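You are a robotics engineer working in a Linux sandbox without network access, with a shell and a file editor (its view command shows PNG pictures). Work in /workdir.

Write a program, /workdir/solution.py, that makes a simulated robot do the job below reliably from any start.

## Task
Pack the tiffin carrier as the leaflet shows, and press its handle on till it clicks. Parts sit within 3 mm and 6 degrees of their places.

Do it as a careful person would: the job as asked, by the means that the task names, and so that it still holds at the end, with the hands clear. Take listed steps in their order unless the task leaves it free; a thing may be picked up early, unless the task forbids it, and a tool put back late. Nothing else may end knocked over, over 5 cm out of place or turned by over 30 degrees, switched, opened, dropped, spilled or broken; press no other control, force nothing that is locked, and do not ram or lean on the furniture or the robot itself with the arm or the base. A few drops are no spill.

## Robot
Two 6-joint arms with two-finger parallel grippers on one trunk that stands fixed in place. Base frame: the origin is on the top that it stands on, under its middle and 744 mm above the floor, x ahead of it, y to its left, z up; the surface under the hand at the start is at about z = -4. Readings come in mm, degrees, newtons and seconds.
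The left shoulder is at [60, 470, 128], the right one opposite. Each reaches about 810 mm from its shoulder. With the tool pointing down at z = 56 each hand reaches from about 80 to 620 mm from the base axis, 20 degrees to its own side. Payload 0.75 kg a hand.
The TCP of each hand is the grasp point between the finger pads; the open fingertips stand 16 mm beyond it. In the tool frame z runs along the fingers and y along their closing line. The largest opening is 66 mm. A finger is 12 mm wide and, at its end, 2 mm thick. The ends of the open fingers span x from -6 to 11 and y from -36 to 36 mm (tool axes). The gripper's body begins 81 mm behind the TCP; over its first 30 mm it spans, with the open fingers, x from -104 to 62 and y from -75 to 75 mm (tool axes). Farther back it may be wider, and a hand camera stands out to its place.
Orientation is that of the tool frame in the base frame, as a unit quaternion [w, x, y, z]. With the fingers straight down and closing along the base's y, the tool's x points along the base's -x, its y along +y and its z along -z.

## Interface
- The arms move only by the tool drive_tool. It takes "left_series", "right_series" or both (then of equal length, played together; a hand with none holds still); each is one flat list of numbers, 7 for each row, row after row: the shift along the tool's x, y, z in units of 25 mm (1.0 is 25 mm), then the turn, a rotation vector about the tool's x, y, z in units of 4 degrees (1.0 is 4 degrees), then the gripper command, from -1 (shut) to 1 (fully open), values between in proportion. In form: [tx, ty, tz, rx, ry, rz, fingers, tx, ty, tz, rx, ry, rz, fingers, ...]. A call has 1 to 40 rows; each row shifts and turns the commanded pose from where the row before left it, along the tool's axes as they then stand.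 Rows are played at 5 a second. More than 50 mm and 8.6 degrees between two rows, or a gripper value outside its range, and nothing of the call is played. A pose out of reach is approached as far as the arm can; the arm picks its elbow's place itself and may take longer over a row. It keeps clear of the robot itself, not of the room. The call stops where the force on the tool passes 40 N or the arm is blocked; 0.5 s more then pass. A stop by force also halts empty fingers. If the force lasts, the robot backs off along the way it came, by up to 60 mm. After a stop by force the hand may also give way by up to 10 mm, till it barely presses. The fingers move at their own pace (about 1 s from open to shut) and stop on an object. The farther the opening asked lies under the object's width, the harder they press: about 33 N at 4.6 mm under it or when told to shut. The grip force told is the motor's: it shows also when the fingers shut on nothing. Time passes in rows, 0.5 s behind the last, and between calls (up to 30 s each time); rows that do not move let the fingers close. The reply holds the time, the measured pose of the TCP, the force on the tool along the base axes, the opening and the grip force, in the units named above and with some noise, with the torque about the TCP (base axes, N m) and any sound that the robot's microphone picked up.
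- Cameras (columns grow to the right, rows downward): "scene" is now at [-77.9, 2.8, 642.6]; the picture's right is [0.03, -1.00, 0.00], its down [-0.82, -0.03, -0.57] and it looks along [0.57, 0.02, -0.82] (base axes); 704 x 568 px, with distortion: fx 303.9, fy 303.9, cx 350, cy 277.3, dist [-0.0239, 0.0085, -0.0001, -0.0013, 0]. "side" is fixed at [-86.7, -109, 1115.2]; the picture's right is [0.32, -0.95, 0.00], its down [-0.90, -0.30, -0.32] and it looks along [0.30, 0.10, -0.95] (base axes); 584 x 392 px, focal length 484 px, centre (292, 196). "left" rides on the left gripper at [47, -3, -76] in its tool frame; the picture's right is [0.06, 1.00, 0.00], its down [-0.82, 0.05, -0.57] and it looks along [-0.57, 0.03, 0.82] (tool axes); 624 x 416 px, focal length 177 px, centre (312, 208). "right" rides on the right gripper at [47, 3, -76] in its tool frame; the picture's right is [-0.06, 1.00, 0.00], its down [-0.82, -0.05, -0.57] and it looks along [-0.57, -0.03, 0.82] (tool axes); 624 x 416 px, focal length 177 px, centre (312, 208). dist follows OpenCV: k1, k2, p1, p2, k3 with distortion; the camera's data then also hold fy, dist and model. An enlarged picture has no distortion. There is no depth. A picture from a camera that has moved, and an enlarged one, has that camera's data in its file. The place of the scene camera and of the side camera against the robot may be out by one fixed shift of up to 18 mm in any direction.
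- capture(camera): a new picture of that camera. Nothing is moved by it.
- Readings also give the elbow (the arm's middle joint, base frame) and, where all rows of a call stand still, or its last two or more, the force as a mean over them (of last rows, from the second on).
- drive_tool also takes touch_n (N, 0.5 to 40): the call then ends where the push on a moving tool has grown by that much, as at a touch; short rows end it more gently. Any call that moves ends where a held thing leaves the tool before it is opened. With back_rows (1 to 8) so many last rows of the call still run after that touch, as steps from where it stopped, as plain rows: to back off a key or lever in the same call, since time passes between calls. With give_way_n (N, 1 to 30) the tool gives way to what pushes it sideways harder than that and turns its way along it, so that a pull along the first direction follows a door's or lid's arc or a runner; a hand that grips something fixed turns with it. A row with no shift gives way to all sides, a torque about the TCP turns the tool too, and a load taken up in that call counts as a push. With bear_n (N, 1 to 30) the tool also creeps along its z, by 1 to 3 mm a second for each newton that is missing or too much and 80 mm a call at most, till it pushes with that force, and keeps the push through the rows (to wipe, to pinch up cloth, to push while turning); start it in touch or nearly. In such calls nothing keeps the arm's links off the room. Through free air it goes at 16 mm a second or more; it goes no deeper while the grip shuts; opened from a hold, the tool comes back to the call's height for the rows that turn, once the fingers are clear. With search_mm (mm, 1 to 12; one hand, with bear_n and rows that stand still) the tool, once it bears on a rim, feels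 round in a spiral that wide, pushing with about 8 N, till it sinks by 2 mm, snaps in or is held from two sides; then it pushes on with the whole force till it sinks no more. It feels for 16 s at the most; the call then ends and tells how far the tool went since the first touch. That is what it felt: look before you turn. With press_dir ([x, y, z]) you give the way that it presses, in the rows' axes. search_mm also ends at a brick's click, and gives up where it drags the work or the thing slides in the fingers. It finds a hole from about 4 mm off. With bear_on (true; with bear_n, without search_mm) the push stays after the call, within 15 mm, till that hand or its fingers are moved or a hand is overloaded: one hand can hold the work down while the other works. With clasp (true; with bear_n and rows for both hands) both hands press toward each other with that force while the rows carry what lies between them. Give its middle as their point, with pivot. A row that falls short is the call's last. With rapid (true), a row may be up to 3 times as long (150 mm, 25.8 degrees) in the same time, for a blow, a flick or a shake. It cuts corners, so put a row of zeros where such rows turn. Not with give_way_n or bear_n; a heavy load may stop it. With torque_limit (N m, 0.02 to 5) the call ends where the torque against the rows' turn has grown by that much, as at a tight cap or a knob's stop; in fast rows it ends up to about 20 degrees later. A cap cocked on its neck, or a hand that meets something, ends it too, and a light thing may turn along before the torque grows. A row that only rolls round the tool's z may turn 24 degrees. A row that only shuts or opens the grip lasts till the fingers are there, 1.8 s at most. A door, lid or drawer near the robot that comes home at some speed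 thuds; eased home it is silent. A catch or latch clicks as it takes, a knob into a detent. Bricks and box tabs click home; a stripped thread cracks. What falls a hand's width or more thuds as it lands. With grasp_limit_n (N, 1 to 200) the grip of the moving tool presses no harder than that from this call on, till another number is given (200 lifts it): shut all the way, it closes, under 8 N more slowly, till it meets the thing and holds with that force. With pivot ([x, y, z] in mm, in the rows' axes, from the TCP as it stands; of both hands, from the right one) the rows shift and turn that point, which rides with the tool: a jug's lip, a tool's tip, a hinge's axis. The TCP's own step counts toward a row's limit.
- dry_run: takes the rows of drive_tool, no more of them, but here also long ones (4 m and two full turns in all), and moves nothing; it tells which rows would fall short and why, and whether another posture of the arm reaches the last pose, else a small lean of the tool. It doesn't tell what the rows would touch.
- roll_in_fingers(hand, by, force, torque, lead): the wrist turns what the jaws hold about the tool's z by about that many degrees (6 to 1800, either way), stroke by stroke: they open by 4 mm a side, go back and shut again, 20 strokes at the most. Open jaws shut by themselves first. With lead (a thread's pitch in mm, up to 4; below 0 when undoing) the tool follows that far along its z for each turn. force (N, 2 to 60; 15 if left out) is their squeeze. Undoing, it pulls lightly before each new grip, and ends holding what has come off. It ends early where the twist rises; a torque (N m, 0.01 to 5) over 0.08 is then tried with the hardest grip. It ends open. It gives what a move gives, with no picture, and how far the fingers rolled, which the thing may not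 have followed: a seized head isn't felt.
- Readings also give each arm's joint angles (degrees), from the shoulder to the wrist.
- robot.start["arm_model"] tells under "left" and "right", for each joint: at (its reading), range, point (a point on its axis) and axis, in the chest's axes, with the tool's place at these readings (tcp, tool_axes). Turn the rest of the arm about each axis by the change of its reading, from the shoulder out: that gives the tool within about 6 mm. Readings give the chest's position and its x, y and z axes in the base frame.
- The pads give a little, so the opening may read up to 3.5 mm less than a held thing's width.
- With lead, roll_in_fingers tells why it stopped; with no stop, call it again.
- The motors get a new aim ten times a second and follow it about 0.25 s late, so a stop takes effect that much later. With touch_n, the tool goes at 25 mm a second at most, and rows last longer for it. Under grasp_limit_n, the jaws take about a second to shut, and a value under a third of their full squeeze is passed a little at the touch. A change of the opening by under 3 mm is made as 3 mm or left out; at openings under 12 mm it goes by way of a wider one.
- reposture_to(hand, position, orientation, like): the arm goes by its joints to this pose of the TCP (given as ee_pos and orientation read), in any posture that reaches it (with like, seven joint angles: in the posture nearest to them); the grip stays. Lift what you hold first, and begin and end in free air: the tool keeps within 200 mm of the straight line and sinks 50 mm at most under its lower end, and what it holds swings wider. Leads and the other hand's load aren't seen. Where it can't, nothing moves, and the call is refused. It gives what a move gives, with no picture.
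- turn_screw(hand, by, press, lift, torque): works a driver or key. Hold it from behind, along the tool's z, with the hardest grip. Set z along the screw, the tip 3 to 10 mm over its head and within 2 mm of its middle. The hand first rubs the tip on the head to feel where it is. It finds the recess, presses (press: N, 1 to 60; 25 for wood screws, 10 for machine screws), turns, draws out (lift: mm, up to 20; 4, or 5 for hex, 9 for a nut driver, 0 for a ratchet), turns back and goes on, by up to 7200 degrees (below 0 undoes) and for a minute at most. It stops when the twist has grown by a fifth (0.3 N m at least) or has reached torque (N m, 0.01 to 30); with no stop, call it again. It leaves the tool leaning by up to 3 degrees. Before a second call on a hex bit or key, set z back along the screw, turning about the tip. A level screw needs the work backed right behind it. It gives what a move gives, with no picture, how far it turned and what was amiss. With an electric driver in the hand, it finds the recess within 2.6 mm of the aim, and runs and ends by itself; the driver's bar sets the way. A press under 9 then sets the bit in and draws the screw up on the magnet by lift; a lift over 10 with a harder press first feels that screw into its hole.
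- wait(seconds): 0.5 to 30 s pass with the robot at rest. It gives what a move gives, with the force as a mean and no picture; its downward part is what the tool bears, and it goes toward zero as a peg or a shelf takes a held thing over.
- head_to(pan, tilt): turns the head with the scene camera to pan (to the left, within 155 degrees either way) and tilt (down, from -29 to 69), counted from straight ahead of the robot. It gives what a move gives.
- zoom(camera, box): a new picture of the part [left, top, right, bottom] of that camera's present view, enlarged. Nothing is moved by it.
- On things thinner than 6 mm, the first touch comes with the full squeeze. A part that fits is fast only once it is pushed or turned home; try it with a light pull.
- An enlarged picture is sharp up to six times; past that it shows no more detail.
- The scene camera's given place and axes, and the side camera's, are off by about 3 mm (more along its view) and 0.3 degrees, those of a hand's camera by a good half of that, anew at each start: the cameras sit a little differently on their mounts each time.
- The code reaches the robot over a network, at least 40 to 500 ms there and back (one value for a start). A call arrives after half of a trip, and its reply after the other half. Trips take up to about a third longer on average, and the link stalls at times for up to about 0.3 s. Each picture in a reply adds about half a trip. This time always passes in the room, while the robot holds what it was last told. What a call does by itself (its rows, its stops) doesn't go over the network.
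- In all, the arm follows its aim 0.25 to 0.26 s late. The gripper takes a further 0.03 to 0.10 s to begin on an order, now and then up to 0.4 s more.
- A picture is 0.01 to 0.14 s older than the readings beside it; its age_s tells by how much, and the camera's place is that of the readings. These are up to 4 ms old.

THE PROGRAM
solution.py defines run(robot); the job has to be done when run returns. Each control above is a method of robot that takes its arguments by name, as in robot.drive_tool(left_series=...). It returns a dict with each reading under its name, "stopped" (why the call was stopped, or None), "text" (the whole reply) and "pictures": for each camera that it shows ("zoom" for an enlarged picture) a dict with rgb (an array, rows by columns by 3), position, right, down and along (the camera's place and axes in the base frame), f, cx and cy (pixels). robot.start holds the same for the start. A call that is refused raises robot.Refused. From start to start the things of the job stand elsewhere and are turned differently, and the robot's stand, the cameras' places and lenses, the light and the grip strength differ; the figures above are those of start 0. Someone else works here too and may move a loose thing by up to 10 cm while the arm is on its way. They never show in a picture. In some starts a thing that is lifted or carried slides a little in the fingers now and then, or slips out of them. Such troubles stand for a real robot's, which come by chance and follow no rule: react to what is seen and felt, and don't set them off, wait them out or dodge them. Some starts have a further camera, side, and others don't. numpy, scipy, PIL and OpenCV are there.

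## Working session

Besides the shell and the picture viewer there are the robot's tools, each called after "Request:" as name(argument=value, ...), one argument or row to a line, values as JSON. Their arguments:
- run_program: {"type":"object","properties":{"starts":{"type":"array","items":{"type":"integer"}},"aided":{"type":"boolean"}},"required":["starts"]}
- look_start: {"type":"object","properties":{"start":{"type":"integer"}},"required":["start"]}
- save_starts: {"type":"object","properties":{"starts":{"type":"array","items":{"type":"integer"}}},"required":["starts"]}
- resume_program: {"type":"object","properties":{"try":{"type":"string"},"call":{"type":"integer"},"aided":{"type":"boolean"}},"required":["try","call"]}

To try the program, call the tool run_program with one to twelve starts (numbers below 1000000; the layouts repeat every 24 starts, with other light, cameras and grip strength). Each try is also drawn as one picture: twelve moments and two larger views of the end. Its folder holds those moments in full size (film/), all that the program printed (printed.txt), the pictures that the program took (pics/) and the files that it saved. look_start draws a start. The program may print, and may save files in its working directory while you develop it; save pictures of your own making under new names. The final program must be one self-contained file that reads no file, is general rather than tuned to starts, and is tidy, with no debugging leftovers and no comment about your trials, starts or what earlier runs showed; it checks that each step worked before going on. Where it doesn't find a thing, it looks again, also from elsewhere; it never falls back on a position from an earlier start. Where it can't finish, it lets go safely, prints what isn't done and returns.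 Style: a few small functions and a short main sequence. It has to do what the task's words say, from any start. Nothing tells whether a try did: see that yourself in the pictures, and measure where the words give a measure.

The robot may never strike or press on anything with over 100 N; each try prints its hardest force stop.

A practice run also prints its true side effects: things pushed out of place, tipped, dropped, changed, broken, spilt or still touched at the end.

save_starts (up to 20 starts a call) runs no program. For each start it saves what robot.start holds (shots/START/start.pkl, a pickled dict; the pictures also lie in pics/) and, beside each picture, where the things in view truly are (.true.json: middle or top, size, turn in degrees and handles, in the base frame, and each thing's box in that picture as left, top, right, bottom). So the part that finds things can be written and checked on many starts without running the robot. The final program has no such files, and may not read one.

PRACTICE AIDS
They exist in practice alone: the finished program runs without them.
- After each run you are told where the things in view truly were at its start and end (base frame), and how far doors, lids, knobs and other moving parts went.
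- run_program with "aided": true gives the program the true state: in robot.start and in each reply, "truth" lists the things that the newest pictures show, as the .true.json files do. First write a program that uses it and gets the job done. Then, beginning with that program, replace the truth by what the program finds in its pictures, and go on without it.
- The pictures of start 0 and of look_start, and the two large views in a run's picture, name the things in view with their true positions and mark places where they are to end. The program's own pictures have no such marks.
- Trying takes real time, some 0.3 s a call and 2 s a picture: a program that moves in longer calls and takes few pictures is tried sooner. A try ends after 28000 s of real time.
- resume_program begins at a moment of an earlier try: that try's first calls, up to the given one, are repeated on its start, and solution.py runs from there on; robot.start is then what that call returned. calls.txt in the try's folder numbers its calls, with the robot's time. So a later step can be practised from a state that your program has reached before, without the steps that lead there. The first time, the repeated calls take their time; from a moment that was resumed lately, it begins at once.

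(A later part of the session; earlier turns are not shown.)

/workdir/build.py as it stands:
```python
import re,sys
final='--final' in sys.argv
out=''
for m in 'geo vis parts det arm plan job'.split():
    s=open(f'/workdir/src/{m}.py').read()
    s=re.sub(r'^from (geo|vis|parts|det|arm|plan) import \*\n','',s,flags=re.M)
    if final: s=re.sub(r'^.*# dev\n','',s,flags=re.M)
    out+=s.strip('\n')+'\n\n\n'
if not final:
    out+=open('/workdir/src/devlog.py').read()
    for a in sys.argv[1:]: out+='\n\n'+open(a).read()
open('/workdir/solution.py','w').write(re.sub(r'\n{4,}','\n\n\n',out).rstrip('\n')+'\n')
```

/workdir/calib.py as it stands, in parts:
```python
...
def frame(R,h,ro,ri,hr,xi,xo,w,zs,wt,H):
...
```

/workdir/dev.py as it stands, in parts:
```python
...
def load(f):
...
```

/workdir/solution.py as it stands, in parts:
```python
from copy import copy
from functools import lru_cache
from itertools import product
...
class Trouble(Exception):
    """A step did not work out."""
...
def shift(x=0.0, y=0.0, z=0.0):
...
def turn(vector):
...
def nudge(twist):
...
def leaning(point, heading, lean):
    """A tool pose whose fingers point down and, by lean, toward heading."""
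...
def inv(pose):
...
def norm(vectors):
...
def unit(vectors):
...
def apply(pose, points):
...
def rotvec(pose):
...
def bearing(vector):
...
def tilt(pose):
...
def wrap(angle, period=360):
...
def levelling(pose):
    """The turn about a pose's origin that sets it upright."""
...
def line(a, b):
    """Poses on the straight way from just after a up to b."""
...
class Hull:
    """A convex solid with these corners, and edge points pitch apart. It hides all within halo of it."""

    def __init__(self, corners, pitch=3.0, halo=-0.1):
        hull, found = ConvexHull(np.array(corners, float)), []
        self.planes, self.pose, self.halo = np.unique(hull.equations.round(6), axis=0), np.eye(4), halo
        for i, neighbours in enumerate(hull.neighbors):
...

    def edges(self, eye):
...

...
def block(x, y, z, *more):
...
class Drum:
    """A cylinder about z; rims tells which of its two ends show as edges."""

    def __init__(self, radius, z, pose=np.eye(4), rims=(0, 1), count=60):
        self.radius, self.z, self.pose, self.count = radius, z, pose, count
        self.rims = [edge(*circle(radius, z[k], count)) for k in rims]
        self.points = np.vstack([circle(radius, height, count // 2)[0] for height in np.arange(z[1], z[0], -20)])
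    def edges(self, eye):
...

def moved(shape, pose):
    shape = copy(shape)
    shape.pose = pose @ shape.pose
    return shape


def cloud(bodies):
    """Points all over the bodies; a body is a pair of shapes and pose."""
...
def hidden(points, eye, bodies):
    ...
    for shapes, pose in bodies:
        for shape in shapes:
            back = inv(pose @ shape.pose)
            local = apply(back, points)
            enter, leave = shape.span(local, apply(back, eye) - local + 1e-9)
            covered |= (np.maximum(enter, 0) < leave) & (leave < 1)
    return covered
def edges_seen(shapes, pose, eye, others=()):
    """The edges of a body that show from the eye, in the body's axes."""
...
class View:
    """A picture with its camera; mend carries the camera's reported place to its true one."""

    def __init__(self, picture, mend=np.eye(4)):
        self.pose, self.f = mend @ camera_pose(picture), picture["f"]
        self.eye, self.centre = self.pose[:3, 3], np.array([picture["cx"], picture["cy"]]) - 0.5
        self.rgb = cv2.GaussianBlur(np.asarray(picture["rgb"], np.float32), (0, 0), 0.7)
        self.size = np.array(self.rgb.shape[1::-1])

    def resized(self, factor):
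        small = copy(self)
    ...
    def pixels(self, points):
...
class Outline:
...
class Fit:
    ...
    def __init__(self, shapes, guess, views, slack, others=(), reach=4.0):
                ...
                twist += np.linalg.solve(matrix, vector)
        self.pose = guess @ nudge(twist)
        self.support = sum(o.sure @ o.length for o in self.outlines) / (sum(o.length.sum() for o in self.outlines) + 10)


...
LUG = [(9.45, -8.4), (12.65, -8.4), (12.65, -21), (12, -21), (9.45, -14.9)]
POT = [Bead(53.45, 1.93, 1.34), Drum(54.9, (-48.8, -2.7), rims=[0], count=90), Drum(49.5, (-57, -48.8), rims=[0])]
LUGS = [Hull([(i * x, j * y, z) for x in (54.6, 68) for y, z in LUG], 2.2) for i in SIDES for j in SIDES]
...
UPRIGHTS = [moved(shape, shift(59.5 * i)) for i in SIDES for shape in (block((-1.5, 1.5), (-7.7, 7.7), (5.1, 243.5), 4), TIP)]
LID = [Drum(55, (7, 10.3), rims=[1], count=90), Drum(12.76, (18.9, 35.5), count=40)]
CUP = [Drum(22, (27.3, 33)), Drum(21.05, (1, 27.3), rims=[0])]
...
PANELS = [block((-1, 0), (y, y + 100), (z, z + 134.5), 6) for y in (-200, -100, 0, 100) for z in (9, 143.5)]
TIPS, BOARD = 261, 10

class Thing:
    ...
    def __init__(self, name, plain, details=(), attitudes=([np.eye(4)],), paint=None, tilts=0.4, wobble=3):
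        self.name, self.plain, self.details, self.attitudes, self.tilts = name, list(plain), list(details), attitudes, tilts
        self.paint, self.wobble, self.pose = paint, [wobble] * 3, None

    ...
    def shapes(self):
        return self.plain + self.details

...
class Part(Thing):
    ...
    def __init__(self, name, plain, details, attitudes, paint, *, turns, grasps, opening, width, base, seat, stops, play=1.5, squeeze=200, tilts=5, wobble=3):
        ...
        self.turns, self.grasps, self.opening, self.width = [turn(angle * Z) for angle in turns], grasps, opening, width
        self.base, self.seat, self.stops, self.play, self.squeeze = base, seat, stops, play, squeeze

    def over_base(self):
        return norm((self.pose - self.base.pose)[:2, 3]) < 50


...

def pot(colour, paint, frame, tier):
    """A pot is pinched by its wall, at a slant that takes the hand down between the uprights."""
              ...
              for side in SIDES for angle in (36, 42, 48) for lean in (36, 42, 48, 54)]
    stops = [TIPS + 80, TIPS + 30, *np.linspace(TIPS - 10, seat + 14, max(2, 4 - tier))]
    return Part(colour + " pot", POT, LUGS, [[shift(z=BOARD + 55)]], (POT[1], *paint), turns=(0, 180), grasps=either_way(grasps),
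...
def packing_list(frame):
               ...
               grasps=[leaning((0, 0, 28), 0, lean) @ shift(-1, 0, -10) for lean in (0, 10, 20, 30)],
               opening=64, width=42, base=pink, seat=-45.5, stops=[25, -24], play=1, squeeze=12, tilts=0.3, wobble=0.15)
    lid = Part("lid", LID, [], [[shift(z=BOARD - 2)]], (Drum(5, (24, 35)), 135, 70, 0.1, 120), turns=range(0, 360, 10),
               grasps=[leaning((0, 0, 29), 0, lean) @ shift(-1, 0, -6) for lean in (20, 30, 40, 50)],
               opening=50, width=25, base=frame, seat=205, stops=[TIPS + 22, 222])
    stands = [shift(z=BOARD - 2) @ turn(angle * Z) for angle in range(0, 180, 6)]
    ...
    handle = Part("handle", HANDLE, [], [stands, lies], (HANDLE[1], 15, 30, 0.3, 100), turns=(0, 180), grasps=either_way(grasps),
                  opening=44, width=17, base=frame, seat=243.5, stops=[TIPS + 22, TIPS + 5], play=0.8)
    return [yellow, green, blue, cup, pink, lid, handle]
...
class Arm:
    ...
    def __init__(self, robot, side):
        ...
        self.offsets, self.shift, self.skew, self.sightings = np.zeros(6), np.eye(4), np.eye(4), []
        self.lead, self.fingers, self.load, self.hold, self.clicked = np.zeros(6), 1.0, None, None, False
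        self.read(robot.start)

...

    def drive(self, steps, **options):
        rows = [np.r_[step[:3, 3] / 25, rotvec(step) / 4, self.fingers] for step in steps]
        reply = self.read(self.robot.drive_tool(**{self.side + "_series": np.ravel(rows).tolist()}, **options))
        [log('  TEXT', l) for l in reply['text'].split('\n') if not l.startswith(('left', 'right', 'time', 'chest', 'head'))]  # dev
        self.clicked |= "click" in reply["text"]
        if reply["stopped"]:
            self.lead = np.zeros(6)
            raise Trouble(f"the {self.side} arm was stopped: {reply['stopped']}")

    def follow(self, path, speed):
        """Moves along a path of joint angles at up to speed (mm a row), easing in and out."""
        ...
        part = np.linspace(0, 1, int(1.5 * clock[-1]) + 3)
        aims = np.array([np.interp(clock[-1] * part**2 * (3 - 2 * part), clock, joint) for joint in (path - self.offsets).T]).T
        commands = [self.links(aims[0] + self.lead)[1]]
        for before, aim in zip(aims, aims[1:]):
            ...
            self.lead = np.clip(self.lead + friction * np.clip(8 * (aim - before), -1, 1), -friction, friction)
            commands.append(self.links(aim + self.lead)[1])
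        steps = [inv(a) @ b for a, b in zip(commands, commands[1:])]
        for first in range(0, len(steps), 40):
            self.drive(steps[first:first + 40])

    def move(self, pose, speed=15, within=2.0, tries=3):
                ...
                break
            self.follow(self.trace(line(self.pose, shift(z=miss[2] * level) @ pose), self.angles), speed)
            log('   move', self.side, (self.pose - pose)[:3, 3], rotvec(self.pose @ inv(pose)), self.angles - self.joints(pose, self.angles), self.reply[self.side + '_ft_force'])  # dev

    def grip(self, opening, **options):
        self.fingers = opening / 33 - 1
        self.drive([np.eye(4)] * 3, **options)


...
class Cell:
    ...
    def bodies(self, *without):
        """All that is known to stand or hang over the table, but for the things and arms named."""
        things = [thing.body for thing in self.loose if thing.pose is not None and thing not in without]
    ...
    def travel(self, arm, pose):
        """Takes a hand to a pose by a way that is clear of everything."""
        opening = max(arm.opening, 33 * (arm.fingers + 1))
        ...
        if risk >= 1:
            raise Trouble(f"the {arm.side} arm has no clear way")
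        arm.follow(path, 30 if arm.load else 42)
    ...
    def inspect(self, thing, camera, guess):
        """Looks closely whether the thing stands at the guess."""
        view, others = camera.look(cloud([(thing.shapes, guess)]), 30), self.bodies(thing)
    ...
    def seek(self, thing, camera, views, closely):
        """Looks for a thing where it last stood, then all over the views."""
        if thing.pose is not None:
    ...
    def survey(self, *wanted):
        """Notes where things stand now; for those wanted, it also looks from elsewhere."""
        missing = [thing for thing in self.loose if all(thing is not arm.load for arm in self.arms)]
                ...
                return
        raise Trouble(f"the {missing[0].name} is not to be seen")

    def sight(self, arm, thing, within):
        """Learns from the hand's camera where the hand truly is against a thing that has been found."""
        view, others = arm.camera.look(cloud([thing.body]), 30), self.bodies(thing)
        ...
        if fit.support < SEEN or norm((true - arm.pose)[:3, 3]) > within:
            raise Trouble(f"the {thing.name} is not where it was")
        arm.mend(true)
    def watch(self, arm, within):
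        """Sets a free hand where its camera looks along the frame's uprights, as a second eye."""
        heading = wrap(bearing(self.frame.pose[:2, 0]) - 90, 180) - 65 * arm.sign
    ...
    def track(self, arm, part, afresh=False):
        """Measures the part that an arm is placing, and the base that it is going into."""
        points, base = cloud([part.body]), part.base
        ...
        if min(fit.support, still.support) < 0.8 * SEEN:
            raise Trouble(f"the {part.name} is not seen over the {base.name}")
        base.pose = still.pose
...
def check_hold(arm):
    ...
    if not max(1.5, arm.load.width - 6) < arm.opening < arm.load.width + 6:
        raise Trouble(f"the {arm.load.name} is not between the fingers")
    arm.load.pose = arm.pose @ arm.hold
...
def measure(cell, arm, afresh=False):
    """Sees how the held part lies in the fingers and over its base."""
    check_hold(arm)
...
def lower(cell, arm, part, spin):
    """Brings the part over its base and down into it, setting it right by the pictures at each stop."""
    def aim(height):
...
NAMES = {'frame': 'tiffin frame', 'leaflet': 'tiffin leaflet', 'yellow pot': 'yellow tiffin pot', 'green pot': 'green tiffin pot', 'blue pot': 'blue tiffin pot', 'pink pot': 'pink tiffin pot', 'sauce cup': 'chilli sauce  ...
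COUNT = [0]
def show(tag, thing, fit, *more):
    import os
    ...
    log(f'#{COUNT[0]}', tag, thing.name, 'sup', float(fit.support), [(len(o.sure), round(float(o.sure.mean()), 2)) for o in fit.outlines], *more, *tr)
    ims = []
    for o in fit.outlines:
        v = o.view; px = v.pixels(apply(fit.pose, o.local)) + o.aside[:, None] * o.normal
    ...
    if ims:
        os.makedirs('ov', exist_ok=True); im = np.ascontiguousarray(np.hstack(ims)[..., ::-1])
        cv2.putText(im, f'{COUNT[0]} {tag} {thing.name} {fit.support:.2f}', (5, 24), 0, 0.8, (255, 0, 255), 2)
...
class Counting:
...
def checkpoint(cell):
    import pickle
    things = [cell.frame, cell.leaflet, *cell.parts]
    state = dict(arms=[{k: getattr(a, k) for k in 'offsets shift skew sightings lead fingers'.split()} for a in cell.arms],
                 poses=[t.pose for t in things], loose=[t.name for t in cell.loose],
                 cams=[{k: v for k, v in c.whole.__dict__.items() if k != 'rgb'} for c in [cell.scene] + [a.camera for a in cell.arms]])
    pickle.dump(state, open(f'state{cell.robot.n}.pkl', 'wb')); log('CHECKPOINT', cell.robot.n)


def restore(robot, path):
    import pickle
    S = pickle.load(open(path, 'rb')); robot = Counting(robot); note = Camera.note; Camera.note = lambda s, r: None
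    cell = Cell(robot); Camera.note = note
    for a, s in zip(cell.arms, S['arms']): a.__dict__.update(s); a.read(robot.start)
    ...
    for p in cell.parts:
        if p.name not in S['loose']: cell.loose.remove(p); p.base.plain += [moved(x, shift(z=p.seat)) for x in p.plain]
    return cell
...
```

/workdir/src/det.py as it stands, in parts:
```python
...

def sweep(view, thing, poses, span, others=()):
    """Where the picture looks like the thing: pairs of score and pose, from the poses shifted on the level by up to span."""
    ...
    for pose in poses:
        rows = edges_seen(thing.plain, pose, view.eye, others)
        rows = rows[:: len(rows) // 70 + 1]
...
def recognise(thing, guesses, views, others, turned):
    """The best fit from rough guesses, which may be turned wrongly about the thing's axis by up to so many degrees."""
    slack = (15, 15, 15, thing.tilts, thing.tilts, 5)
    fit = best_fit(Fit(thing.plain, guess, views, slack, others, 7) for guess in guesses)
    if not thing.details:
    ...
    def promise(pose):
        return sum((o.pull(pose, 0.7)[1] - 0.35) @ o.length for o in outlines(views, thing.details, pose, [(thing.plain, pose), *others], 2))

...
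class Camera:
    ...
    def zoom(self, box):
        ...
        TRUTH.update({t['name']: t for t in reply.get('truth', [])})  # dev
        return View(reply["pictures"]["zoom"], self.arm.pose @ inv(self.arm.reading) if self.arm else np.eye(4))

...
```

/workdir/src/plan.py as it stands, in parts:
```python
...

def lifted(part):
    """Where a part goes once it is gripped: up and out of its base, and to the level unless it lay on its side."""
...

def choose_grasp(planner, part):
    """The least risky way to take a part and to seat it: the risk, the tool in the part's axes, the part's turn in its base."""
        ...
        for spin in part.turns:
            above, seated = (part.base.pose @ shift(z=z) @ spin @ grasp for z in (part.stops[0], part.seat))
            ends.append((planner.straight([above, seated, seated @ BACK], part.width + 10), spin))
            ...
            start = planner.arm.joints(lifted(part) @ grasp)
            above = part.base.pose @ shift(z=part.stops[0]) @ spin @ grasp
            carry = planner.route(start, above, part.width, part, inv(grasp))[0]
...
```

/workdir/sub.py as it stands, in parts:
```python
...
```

View /workdir/pics/m.png

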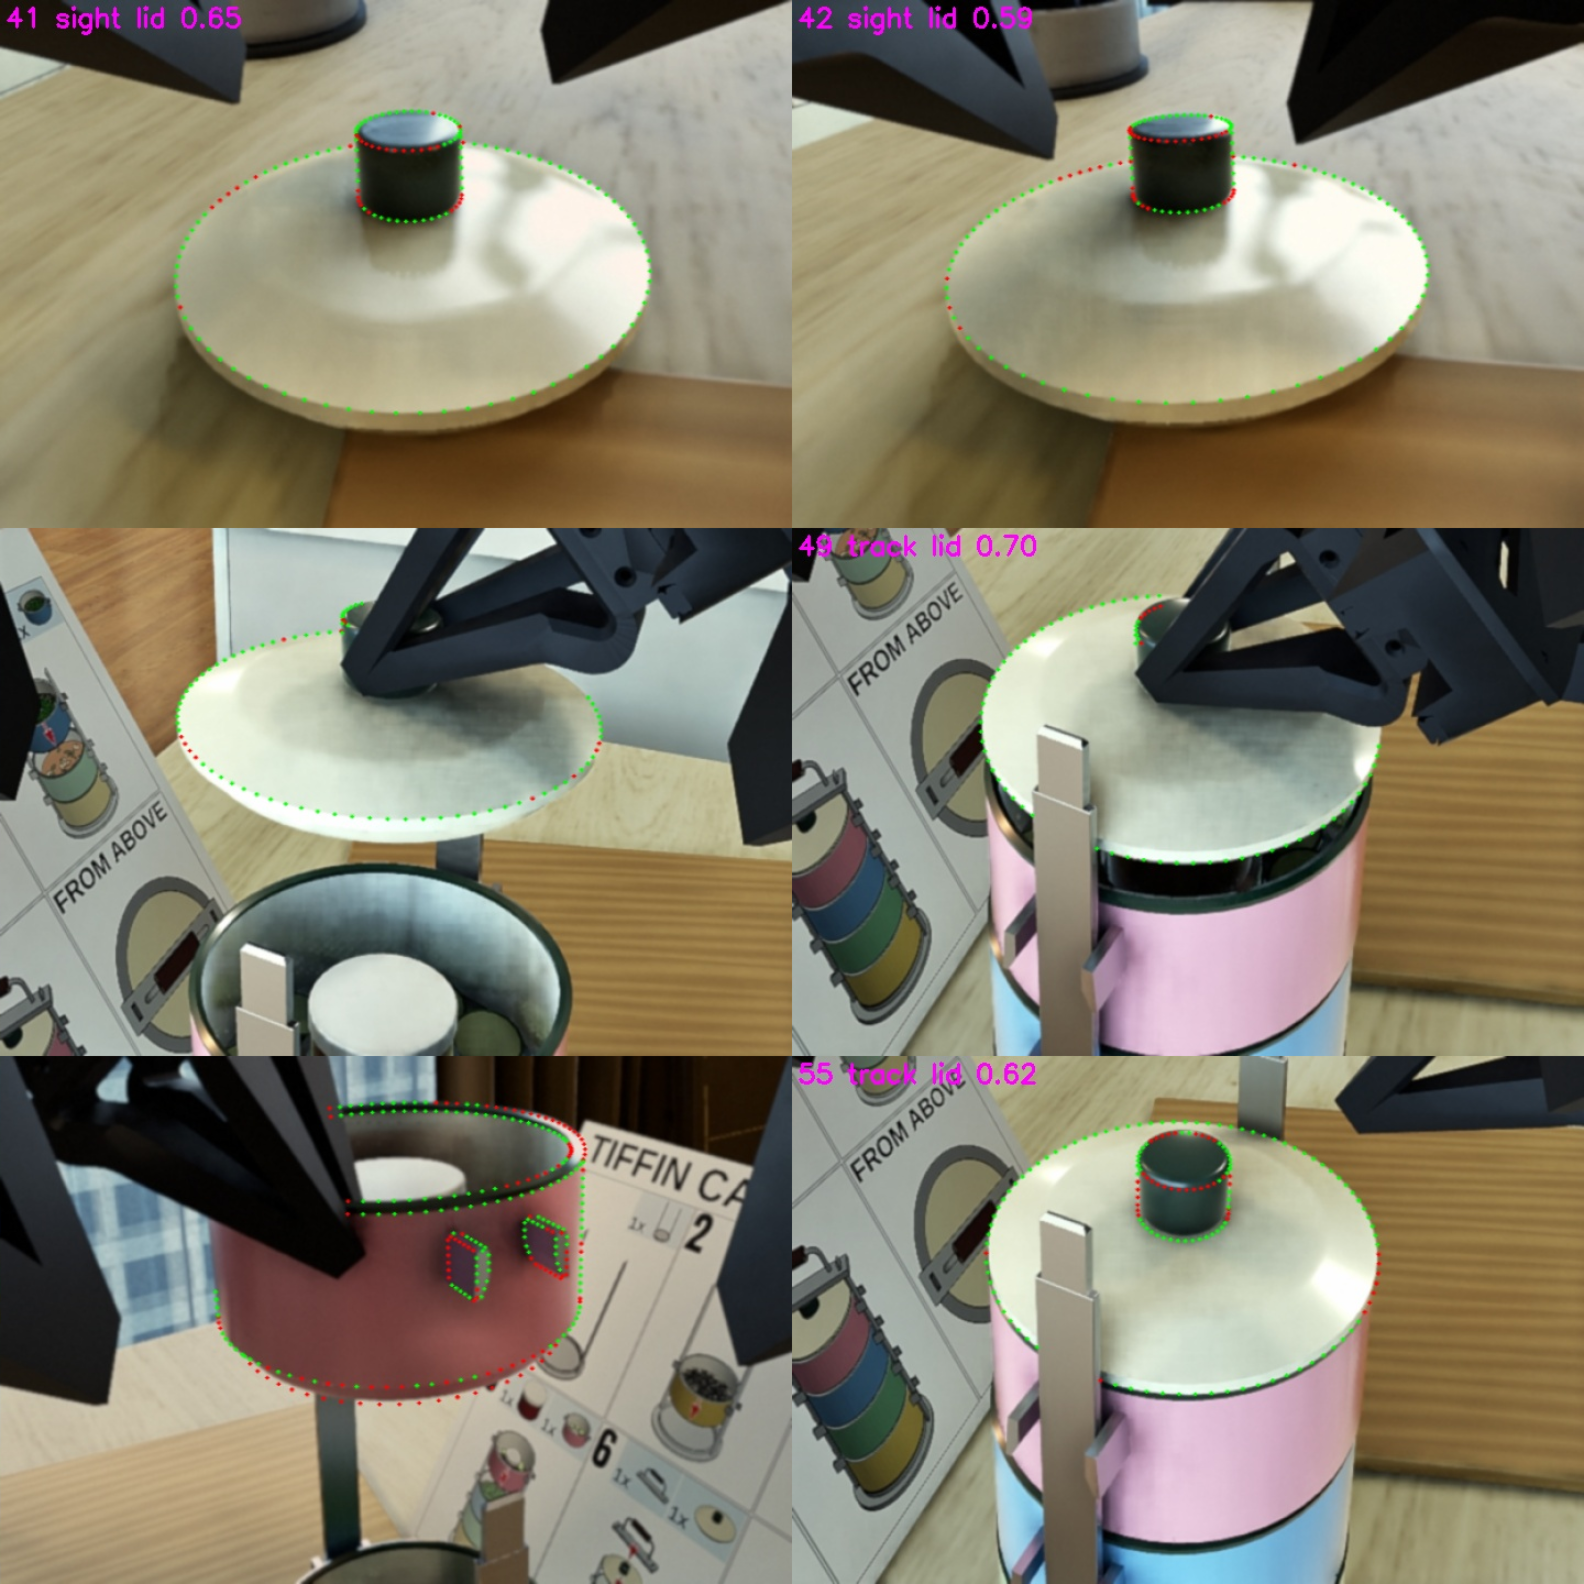

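```bash
cd /workdir && cp -r src src_v1 && python3 - <<'E'
from sub import sub
# vis
sub('vis','''def moved(shape, pose):
    shape = copy(shape)
    shape.pose = pose @ shape.pose
    return shape
''','''def moved(shape, pose, mute=False):
    """A copy of a shape at another pose; a mute one hides things but shows no edges."""
    shape = copy(shape)
    shape.pose, shape.mute = pose @ shape.pose, mute
    return shape
''')
sub('vis','''It hides all within halo of it."""

''','''It hides all within halo of it."""

    mute = False

''')
sub('vis','''show as edges."""

''','''show as edges."""

    mute = False

''')
sub('vis','''    for shape in shapes:
        found = shape.edges(apply(inv(pose @ shape.pose), eye))
        rows.append(np.c_[apply(shape.pose, found[:, :3]), found[:, 3:6] @ shape.pose[:3, :3].T, found[:, 6:]])
''','''    for shape in shapes:
        if not shape.mute:
            found = shape.edges(apply(inv(pose @ shape.pose), eye))
            rows.append(np.c_[apply(shape.pose, found[:, :3]), found[:, 3:6] @ shape.pose[:3, :3].T, found[:, 6:]])
''')
sub('vis','''        self.pose = guess @ nudge(twist)
''','''        self.pose = guess @ nudge(twist)
        self.args = shapes, guess, views, slack, others, reach  # dev
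''')
# parts
sub('parts','Drum(54.9, (-48.8, -2.7), rims=[0], count=90), Drum(49.5, (-57, -48.8), rims=[0])]','Drum(54.9, (-49.5, -2.7), rims=[0], count=90), Drum(47.5, (-57, -49.5), rims=[0])]')
sub('parts','LID = [Drum(55, (7, 10.3), rims=[1], count=90), ','LID = [Drum(55, (7.3, 10.3), count=90), Drum(47.5, (0, 7.3), rims=[0]), ')
sub('parts','self.paint, self.wobble, self.pose = paint, [wobble] * 3, None','self.paint, self.wobble, self.contents, self.pose = paint, [wobble] * 3, [], None')
sub('parts','return self.plain + self.details','return self.plain + self.details + self.contents')
sub('parts','''        self.base, self.seat, self.stops, self.play, self.squeeze = base, seat, stops, play, squeeze

    def over_base(self):
        return norm((self.pose - self.base.pose)[:2, 3]) < 50
''','''        self.base, self.seat, self.stops, self.play, self.squeeze, self.home = base, seat, stops, play, squeeze, None

    def over_base(self):
        return norm((self.pose - self.base.pose)[:2, 3]) < 40

    def height(self):
        """How far it is above its seat."""
        return (inv(self.base.pose) @ self.pose)[2, 3] - self.seat

    def misfit(self):
        """The more of how far (mm) it is off the axis of its base and how far (degrees) it is turned from its place."""
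        pose = inv(self.base.pose) @ self.pose
        angle = tilt(pose) if len(self.turns) > 2 else min(norm(rotvec(pose @ spin)) for spin in self.turns)
        return max(norm(pose[:2, 3]), angle)

    def seated(self):
        return self.misfit() < 3 and abs(self.height()) < 2.5

    def lifted(self):
        """Where it goes once it is gripped: up and out of its base, and to the level unless it lay on its side."""
        rise = self.stops[0] + 10 - self.seat - self.height() if self.over_base() else 85
        return shift(z=rise) @ (levelling(self.pose) if tilt(self.pose) < 30 else np.eye(4)) @ self.pose

    def landed(self):
        """Where it comes to rest straight below."""
        return shift(z=-self.height() if self.over_base() else (self.home - self.pose)[2, 3]) @ self.pose
''')
sub('parts','seat=243.5, stops=[TIPS + 22, TIPS + 5]','seat=245.5, stops=[TIPS + 6]')
sub('parts','seat=205, stops=[TIPS + 22, 222]','seat=205, stops=[TIPS + 15, 222]')
sub('parts','rise = self.stops[0] + 10 -','rise = self.stops[0] + HOVER -')
sub('parts','TIPS, BOARD = 261, 10','TIPS, BOARD, HOVER = 261, 10, 20')
sub('parts','stops = [TIPS + 80, TIPS + 30,','stops = [TIPS + 70, TIPS + 30,')
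sub('parts','stops=[25, -24]','stops=[15, -24]')
# det
sub('det','rows = edges_seen(thing.plain, pose, view.eye, others)','rows = edges_seen(thing.plain + thing.contents, pose, view.eye, others)')
sub('det','''    slack = (15, 15, 15, thing.tilts, thing.tilts, 5)
    fit = best_fit(Fit(thing.plain, guess, views''','''    slack, plain = (15, 15, 15, thing.tilts, thing.tilts, 5), thing.plain + thing.contents
    fit = best_fit(Fit(plain, guess, views''')
sub('det','[(thing.plain, pose), *others]','[(plain, pose), *others]')
sub('det','''        return View(reply["pictures"]["zoom"], self''','''        View.count += 1  # dev
        return View(reply["pictures"]["zoom"], self''')
sub('vis','''to its true one."""

''','''to its true one."""
    count = -1  # dev

''')
sub('vis','''        self.size = np.array(self.rgb.shape[1::-1])
''','''        self.size = np.array(self.rgb.shape[1::-1])
        self.index = View.count  # dev
''')
# arm
sub('arm','''        self.lead, self.fingers, self.load, self.hold, self.clicked = np.zeros(6), 1.0, None, None, False
''','''        self.lead, self.strain, self.fingers, self.load, self.hold, self.sounds = 0, 0, 66, None, None, ""
''')
sub('arm','''    def drive(self, steps, **options):
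        rows = [np.r_[step[:3, 3] / 25, rotvec(step) / 4, self.fingers] for step in steps]
        reply = self.read(self.robot.drive_tool(**{self.side + "_series": np.ravel(rows).tolist()}, **options))
        [log('  TEXT', l) for l in reply['text'].split('\\n') if not l.startswith(('left', 'right', 'time', 'chest', 'head'))]  # dev
        self.clicked |= "click" in reply["text"]
        if reply["stopped"]:
            self.lead = np.zeros(6)
            raise Trouble(f"the {self.side} arm was stopped: {reply['stopped']}")
''','''    def drive(self, commands, **options):
        """Moves the motors' aim as from each of these sets of joint angles to the next."""
        tools = [self.links(q - self.offsets)[1] for q in commands]
        steps = [inv(a) @ b for a, b in zip(tools, tools[1:])]
        rows = [np.r_[step[:3, 3] / 25, rotvec(step) / 4, self.fingers / 33 - 1] for step in steps]
        for first in range(0, len(rows), 40):
            reply = self.read(self.robot.drive_tool(**{self.side + "_series": np.ravel(rows[first:first + 40]).tolist()}, **options))
            [log('  TEXT', l) for l in reply['text'].split('\\n') if not l.startswith(('left', 'right', 'time', 'chest', 'head'))]  # dev
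            self.sounds += reply["text"].partition("heard:")[2]
            if reply["stopped"]:
                self.lead = self.strain = 0
                raise Trouble(f"the {self.side} arm was stopped: {reply['stopped']}")
''')
sub('arm','''for joint in (path - self.offsets).T]).T
        commands = [self.links(aims[0] + self.lead)[1]]''','''for joint in path.T]).T
        commands = [aims[0] + self.lead + self.strain]''')
sub('arm','''            commands.append(self.links(aim + self.lead)[1])
        steps = [inv(a) @ b for a, b in zip(commands, commands[1:])]
        for first in range(0, len(steps), 40):
            self.drive(steps[first:first + 40])
''','''            commands.append(aim + self.lead + self.strain)
        self.drive(commands)
''')
sub('arm','''                break
            self.follow(''','''                break
            if attempt and norm(miss) > 20:
                raise Trouble(f"the {self.side} arm is held back")
            self.follow(''')
sub('arm','''    def grip(self, opening, **options):
        self.fingers = opening / 33 - 1
        self.drive([np.eye(4)] * 3, **options)
''','''    def push(self, pose):
        """Makes for a pose beyond what the tool meets; what is left of the way adds to the strain with which it presses."""
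        path = self.trace(line(self.pose, pose), self.angles)
        self.follow(path, 5)
        self.strain = self.strain + path[-1] - self.angles
        log('   push', self.side, (self.pose - pose)[:3, 3], rotvec(self.pose @ inv(pose)), self.strain, self.reply[self.side + '_ft_force'], self.opening)  # dev

    def ease(self):
        """Stops pressing."""
        strain, self.strain = self.strain, 0
        if np.any(strain):
            self.drive(np.linspace(self.angles + strain, self.angles, 7) + self.lead)

    def grip(self, opening, **options):
        self.fingers = opening
        self.drive([self.angles] * 4, **options)

    def holds(self):
        log('  hold', self.opening, self.reply[self.side + '_gripper_force'], self.reply['time_s'])  # dev
        return max(1.5, self.load.width - 7) < self.opening < self.load.width + 6
''')
# plan
s=open('src/plan.py').read()
a=s.index('def lifted(part)'); b=s.index('def choose_grasp')
s=(s[:a]+s[b:]).replace('lifted(part)','part.lifted()').replace('shift(z=part.stops[0]) @ spin','shift(z=part.stops[0] + HOVER) @ spin').replace('for z in (part.stops[0], part.seat)','for z in (part.stops[0] + HOVER, part.seat)')
open('src/plan.py','w').write(s)
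sub('geo','from copy import copy\n','from contextlib import suppress\nfrom copy import copy\n')
E
cat > src/job.py <<'E'
from det import *
from plan import *


# ---------------------------------------------------------------- the robot and what it knows of the table

SEEN, STILL_SEEN = 0.42, 0.33
MAST = [Drum(45, (0, 600), count=24)], shift(-10)
ARM_BASE = [Drum(75, (0, 170), count=40), block((-100, 100), (-100, 100), (0, 20), 6)]


class Cell:
    def __init__(self, robot):
        self.robot, self.scene = robot, Camera(robot, "scene")
        self.arms = [Arm(robot, side) for side in ("left", "right")]
        for arm, other in zip(self.arms, self.arms[::-1]):
            arm.camera, arm.other = Camera(robot, arm.side, arm), other
        self.frame = Thing("frame", FOOT, UPRIGHTS)
        self.leaflet = Thing("leaflet", PANELS, attitudes=[[turn(angle * Z) @ turn(27 * Y) for angle in range(-20, 21, 2)]], tilts=3)
        self.parts = packing_list(self.frame)
        self.loose = [self.frame, self.leaflet, *self.parts]

    @property
    def table(self):
        return 0.0 if self.frame.pose is None else self.frame.pose[2, 3]

    def bodies(self, *without):
        """All that is known to stand or hang over the table, but for the things and arms named."""
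        things = [thing.body for thing in self.loose if thing.pose is not None and thing not in without]
        arms = [body for arm in self.arms if arm not in without for body in arm.bodies()]
        return things + arms

    def stow(self, part):
        """Counts a packed part as one with its base from now on."""
        self.loose.remove(part)
        part.base.contents += [moved(shape, inv(part.base.pose) @ part.pose, mute=True) for shape in part.plain + part.details]

    def clicked(self):
        return any(word in arm.sounds for arm in self.arms for word in ("click", "snap"))

    def planner(self, arm, part=None):
        fixed = [MAST] + [(ARM_BASE, shift(*each.shoulder[:2])) for each in self.arms]
        return Planner(arm, fixed + self.bodies(arm, part), self.table + BOARD)

    def travel(self, arm, pose):
        """Takes a hand to a pose by a way that is clear of everything."""
        risk, path = self.planner(arm, arm.load).route(arm.angles, pose, max(arm.opening, arm.fingers), arm.load, arm.hold)
        log('travel', arm.side, pose[:3, 3], 'risk', risk, arm.angles, arm.joints(pose))  # dev
        if risk >= 1:
            raise Trouble(f"the {arm.side} arm has no clear way")
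        arm.follow(path, 30 if arm.load else 42)

    def park(self, arm):
        pose = leaning((330, 470 * arm.sign, 300), 0, 0)
        if norm((pose - arm.pose)[:3, 3]) > 40:
            self.travel(arm, pose)

    def turn_head(self, pan):
        self.robot.head_to(pan=pan, tilt=55)
        self.scene.note(self.robot.capture(camera="scene"))

    def inspect(self, thing, camera, guess):
        """Looks closely whether the thing stands at the guess."""
        known = guess is thing.pose
        inside = known and thing in self.parts and thing.over_base()
        view, others = camera.look(cloud([(thing.shapes, guess)]), 30), self.bodies(thing, thing.base if inside else None)
        fit = Fit(thing.shapes, guess, [view], (2, 2, 0.05, 0.05, 0.05, 0.5), others, 3) if known and thing is self.frame else None
        if not fit or fit.support < SEEN:
            fit and show('still?', thing, fit)  # dev
            fit = recognise(thing, [guess], [view], others, 90)
        colour = 1 if inside or not thing.paint else painted(thing, fit.pose, view)
        show('inspect', thing, fit, colour)  # dev
        if fit.support > SEEN and colour > 0.35:
            thing.pose = fit.pose
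            return True

    def seek(self, thing, camera, views, closely):
        """Looks for a thing where it last stood, then all over the views."""
        if thing.pose is not None:
            scores = [] if closely else [score for view in views for score, _ in sweep(view, thing, [thing.pose], 4)]
            if max(scores, default=0) > 0.2 or self.inspect(thing, camera, thing.pose):
                return True
        tiles = np.array(list(product(range(130, 600, 140), range(-630, 631, 140), [self.table])))
        taken = self.bodies(thing, self.leaflet, *self.arms)
        for attitudes in thing.attitudes:
            found = [item for view in views for item in sweep(view, thing, [shift(*tile) @ attitude for tile in tiles[view.shows(tiles, -40)] for attitude in attitudes], 72)]
            found = [(score, pose) for score, pose in found if all(norm((pose - place)[:2, 3]) > 45 for _, place in taken)]
            if any(self.inspect(thing, camera, guess) for guess in best_places(found, 3, 25)):
                return True

    def survey(self, *wanted):
        """Notes where things stand now; for those wanted, it also looks from elsewhere."""
        missing = [thing for thing in self.loose if all(thing is not arm.load for arm in self.arms)]
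        for camera, pan in [(self.scene, 0), (self.scene, 25), (self.scene, -25), *[(arm.camera, 0) for arm in self.arms]]:
            if pan:
                self.turn_head(pan)
            views = camera.overview()
            missing = [thing for thing in missing if not self.seek(thing, camera, views, thing in wanted) and thing in wanted]
            if pan:
                self.turn_head(0)
            if not missing:
                return
        raise Trouble(f"the {missing[0].name} is not to be seen")

    def sight(self, arm, thing, within):
        """Learns from the hand's camera where the hand truly is against a thing that has been found."""
        view, others = arm.camera.look(cloud([thing.body]), 30), self.screens(thing)
        guesses = acquire(thing, thing.pose, view, others) if within > 10 else [thing.pose]
        fit = best_fit(Fit(thing.shapes, guess, [view], (15, 15, 15, *thing.wobble), others, 7) for guess in guesses)
        true = thing.pose @ inv(fit.pose) @ arm.pose
        show('sight', thing, fit, (true - arm.pose)[:3, 3], rotvec(inv(arm.pose) @ true))  # dev
        if fit.support < SEEN or norm((true - arm.pose)[:3, 3]) > within:
            raise Trouble(f"the {thing.name} is not where it was")
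        arm.mend(true)

    def screens(self, thing):
        """The bodies that may hide a thing from a hand's camera; a pot does not hide what is put into it."""
        base = getattr(thing, "base", None)
        return self.bodies(thing, None if base is self.frame else base)

    def watch(self, arm):
        """Sets a free hand where its camera looks along the frame's uprights, as a second eye."""
        heading = wrap(bearing(self.frame.pose[:2, 0]) - 90, 180) - 65 * arm.sign
        arm.fingers = 66
        self.travel(arm, shift(*self.frame.pose[:3, 3]) @ turn(heading * Z) @ leaning((-175, 0, 385), 0, 37))
        self.sight(arm, self.frame, 40)

    def track(self, arm, part, afresh=False):
        """Measures the part that an arm is placing, and the base that it is going into."""
        base = part.base
        camera = arm.other.camera if base is self.frame else arm.camera
        near, whole = camera.look(cloud([part.body]), 35 if afresh else 20), camera.look(cloud([base.body]), 10)
        fit = Fit(part.shapes, part.pose, [near], (5, 5, 5, *part.wobble), self.screens(part), 4)
        if afresh or fit.support < SEEN:
            other = recognise(part, acquire(part, part.pose, near, self.screens(part)), [near], self.screens(part), 30)
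            log('  wide', fit.support, other.support, (other.pose - fit.pose)[:3, 3])  # dev
            fit = other if other.support > fit.support + 0.02 else fit
        show('track', part, fit)  # dev
        if fit.support < STILL_SEEN:
            raise Trouble(f"the {part.name} is not seen over the {base.name}")
        part.pose = fit.pose
        fit = Fit(base.shapes, base.pose, [near, whole], (2, 2, 2, *[min(1, base.tilts)] * 2, 1), self.bodies(base), 4)
        show(' base', base, fit, (fit.pose - base.pose)[:3, 3], rotvec(fit.pose @ inv(base.pose)))  # dev
        if fit.support < STILL_SEEN:
            raise Trouble(f"the {base.name} is not where it was")
        base.pose = fit.pose
        if part.play < 1:
            self.cross_check(part, near.eye)
        log('  misfit', (inv(base.pose) @ part.pose)[:3, 3], min((rotvec(inv(base.pose) @ part.pose @ spin) for spin in part.turns), key=norm))  # dev

    def cross_check(self, part, eye):
        """Sets a part's distance from the eye that has measured it right by the scene camera, which looks across."""
        view, place = self.scene.look(cloud([part.body]), 40), part.pose[:3, 3]
        fits = [Fit(thing.shapes, thing.pose, [view], (2, 2, 2, 1, 0.3, 1), self.bodies(thing), 3) for thing in (part, part.base)]
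        gap = fits[0].pose[:3, 3] - apply(fits[1].pose @ inv(part.base.pose), place)
        ray, across = unit(place - eye), unit(np.cross(place - view.eye, Z))
        show(' cross', part, fits[0], gap, ray * (gap @ across) / (ray @ across))  # dev
        show(' cross', part.base, fits[1], apply(fits[1].pose @ inv(part.base.pose), place) - place)  # dev


# ---------------------------------------------------------------- the steps of the job

def get_ready(cell):
    """Draws both hands back from over the table, finds the frame and learns from it where the hands truly are."""
    for arm in cell.arms:
        arm.move(shift(*60 * unit((arm.shoulder - arm.pose[:3, 3])[:2]), 30) @ arm.pose, 25, tries=1)
        cell.park(arm)
    cell.turn_head(0)
    cell.survey(cell.frame)
    for arm in cell.arms:
        cell.watch(arm)
        cell.park(arm)


def approach(cell, arm, part, grasp):
    """Brings the open hand before a part, finding its way by its own camera."""
    arm.fingers = part.opening
    cell.travel(arm, part.pose @ grasp @ BACK)
    cell.sight(arm, part, 30)
    arm.move(part.pose @ grasp @ shift(z=-30))
    cell.sight(arm, part, 8)


def check_hold(arm):
    if not arm.holds():
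        raise Trouble(f"the {arm.load.name} is not between the fingers")
    arm.load.pose = arm.pose @ arm.hold


def pick(arm, part, grasp):
    arm.move(part.pose @ grasp, 8, within=1.2)
    arm.load, arm.hold = part, inv(arm.pose) @ part.pose
    arm.grip(0, grasp_limit_n=part.squeeze)
    check_hold(arm)
    arm.move(part.lifted() @ inv(arm.hold), 12, within=5)
    check_hold(arm)


def let_go(arm):
    arm.ease()
    opening, arm.load, arm.hold = min(66, arm.load.width + 12), None, None
    arm.grip(opening)
    arm.move(arm.pose @ BACK, 10, tries=1)


def measure(cell, arm, afresh=False):
    """Sees how the held part lies in the fingers and over its base."""
    check_hold(arm)
    cell.track(arm, arm.load, afresh)
    log('  inhand', (inv(arm.load.pose) @ arm.pose)[:3, 3], (arm.load.pose - arm.pose @ arm.hold)[:3, 3], rotvec(arm.load.pose @ inv(arm.pose @ arm.hold)))  # dev
    arm.hold = inv(arm.pose) @ arm.load.pose


def lower(cell, arm, part, spin):
    """Brings the part over its base and down into it, setting it right by the pictures at each stop."""
    def aim(height):
        return part.base.pose @ shift(z=height) @ spin @ inv(arm.hold)

    def line_up(height):
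        for attempt in range(6):
            arm.move(aim(height), 10, within=0.6 * part.play)
            measure(cell, arm)
            if part.misfit() < part.play * (1 + attempt / 8):
                return
        raise Trouble(f"the {part.name} does not come into line")

    cell.travel(arm, aim(part.stops[0] + HOVER))
    measure(cell, arm, afresh=True)
    if cell.planner(arm, part).straight([aim(part.stops[0]), aim(part.seat)], part.width) >= 1:
        raise Trouble(f"the {part.name} has turned too far in the fingers")
    for height in part.stops[:-1]:
        line_up(height)
    for _ in range(3):
        line_up(part.stops[-1])
        for _ in range(3):
            arm.push(aim(part.seat - 3))
            measure(cell, arm)
            if not 1.5 < part.height() < 8:
                break
        if part.height() < 2.5:
            return
        arm.ease()
    raise Trouble(f"the {part.name} does not go down")


def pack(cell, part):
    """Puts one part into its place and sees that it sits there."""
    cell.survey(part, part.base)
    arms = sorted(cell.arms, key=lambda arm: -arm.sign * part.pose[1, 3])
    arm, grasp, spin = choose_hand([cell.planner(arm, part) for arm in arms], part)
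    if part.base is cell.frame:
        cell.watch(arm.other)
    approach(cell, arm, part, grasp)
    if part.over_base():
        cell.track(arm, part, afresh=True)
        if part.seated():
            return
        cell.sight(arm, part, 30)
    else:
        part.home = part.pose
    pick(arm, part, grasp)
    if part.base is cell.frame:
        cell.sight(arm.other, cell.frame, 8)
    lower(cell, arm, part, spin)
    let_go(arm)
    cell.track(arm, part)
    if not part.seated():
        raise Trouble(f"the {part.name} does not sit in its place")


def press_home(cell, handle):
    """Presses on the handle's grip, which lies in the gap between the fingertips, harder and harder till it clicks."""
    if cell.clicked():
        return
    cell.survey(handle, cell.frame)
    options = [(arm, spin @ touch) for arm in cell.arms for spin in handle.turns for touch in PRESSES]
    arm, touch = min(options, key=lambda option: cell.planner(option[0], handle).straight([handle.pose @ option[1] @ BACK, handle.pose @ option[1]], handle.opening))
    log('===== press', arm.side, 180 - tilt(touch))  # dev
    approach(cell, arm, handle, touch)
    arm.grip(7, grasp_limit_n=200)
    arm.move(handle.pose @ shift(z=8) @ touch, 8, within=1)
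    for _ in range(10):
        arm.push(handle.pose @ shift(z=-7) @ touch)
        if cell.clicked():
            break
    arm.ease()
    arm.move(handle.pose @ shift(z=30) @ touch, tries=1)
    if not cell.clicked():
        raise Trouble("the handle has not clicked")


def put_back(cell, arm):
    """Sets a held part down where it came from, or else straight below."""
    part = arm.load
    arm.ease()
    arm.grip(0)
    part.pose = arm.pose @ arm.hold
    if arm.holds():
        with suppress(Trouble):
            if part.over_base():
                arm.move(part.lifted() @ inv(arm.hold), 10, tries=1)
            cell.survey()
            cell.travel(arm, shift(z=85) @ part.home @ inv(arm.hold))
        part.pose = arm.pose @ arm.hold
        with suppress(Trouble):
            arm.move(part.landed() @ inv(arm.hold), 8, tries=2)
    part.pose = part.landed()
    let_go(arm)


def back_off(cell):
    """Gets the hands empty and out of the way."""
    for arm in cell.arms:
        with suppress(Trouble, cell.robot.Refused):
            if arm.load:
                put_back(cell, arm)
            elif cell.planner(arm).risk([arm.angles]) > 0.3:
                arm.ease()
                arm.move(arm.pose @ shift(z=-50), tries=1)
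    for arm in cell.arms:
        with suppress(Trouble, cell.robot.Refused):
            cell.park(arm)


def persist(step, cell, *things):
    """Does a step, beginning it anew where something goes wrong; tells whether it worked."""
    checkpoint(cell)  # dev
    for _ in range(5):
        try:
            step(cell, *things)
            return True
        except (Trouble, cell.robot.Refused) as trouble:
            print(f"Setback: {trouble}")
            log('TROUBLE', trouble)  # dev
        finally:
            back_off(cell)
    return False


def run(robot):
    robot = Counting(robot)  # dev
    cell = Cell(robot)
    handle = cell.parts[-1]
    if not persist(get_ready, cell):
        return print("Not done: nothing is packed.")
    for number, part in enumerate(cell.parts):
        if not persist(pack, cell, part):
            return print("Not done: still to be packed are the " + ", ".join(left.name for left in cell.parts[number:]) + ".")
        if part is not handle:
            cell.stow(part)
    if not persist(press_home, cell, handle):
        return print("Not done: all is packed, but the handle has not clicked.")
    print("The tiffin carrier is packed, and its handle has clicked.")
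E
python3 - <<'E'
from sub import sub
open('src/plan.py','a').write('''

def choose_hand(planners, part):
    """The arm, grasp and turn for a part; a further arm is weighed only where the first has little room."""
    best = 9.0, None, None, None
    for planner in planners:
        if best[0] > 0.9:
            best = min(best, (*choose_grasp(planner, part), planner.arm), key=lambda option: option[0])
    risk, grasp, spin, arm = best
    if grasp is None:
        raise Trouble(f"there is no room to take the {part.name}")
    log('=====', part.name, arm.side, risk, 'lean', 180 - tilt(grasp), grasp[:3, 3], 'up', grasp[2, 0] < 0.01)  # dev
    return arm, grasp, spin
''')
sub('det','''def sweep(view''','''def painted(thing, pose, view):
    """How well, from 0 to 1, the picture has the thing's colour where the thing would be."""
    return view.sample(view.pixels(painted_points(thing, pose, view.eye))[None], paint_map(view, *thing.paint[1:])).mean()


def sweep(view''')
sub('parts','''def pot(colour''','''PRESSES = either_way([leaning((0, 0, 56), 0, lean) @ shift(-7, 0, -14) for lean in (25, 35, 45)])


def pot(colour''')
sub('devlog','''    ims = []
    for o in fit.outlines:''','''    import pickle
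    ser = lambda shapes: [(type(s).__name__, s.__dict__) for s in shapes]
    sh, guess, views, slack, others, reach = fit.args
    def key(shapes):
        k = tuple(id(s) for s in shapes)
        if k not in SHAPES: SHAPES[k] = len(SHAPES), shapes; pickle.dump(('shapes', SHAPES[k][0], ser(shapes)), f)
        return SHAPES[k][0]
    with open('fits.pkl', 'ab') as f:
        pickle.dump(('fit', dict(n=COUNT[0], tag=tag.strip(), name=thing.name, shapes=key(sh), guess=guess, pose=fit.pose, slack=slack, reach=reach, support=fit.support, truth=t,
            others=[(key(s), p) for s, p in others], views=[{k: v for k, v in w.__dict__.items() if k != 'rgb'} for w in views])), f)
    ims = []
    for o in fit.outlines:''')
sub('devlog','COUNT = [0]\n','COUNT = [0]; SHAPES = {}\n')
sub('devlog',"os.makedirs('ov', exist_ok=True); ","")
sub('devlog',"cell.loose.remove(p); p.base.plain += [moved(x, shift(z=p.seat)) for x in p.plain]","p.pose = p.base.pose @ shift(z=p.seat); cell.stow(p)")
E
cat > x2.py <<'E'
def run(robot):
    cell = restore(robot, RESUME); handle = cell.parts[-1]
    for part in cell.parts:
        if part in cell.loose and not (part is handle and part.pose is not None and part.over_base()):
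            if not persist(pack, cell, part): return print('NOT DONE')
            if part is not handle: cell.stow(part)
    print(persist(press_home, cell, handle))
E
python3 build.py && python3 -c "
import solution" && python3 -m pyflakes solution.py 2>/dev/null | head
```

```text
(no output)
```

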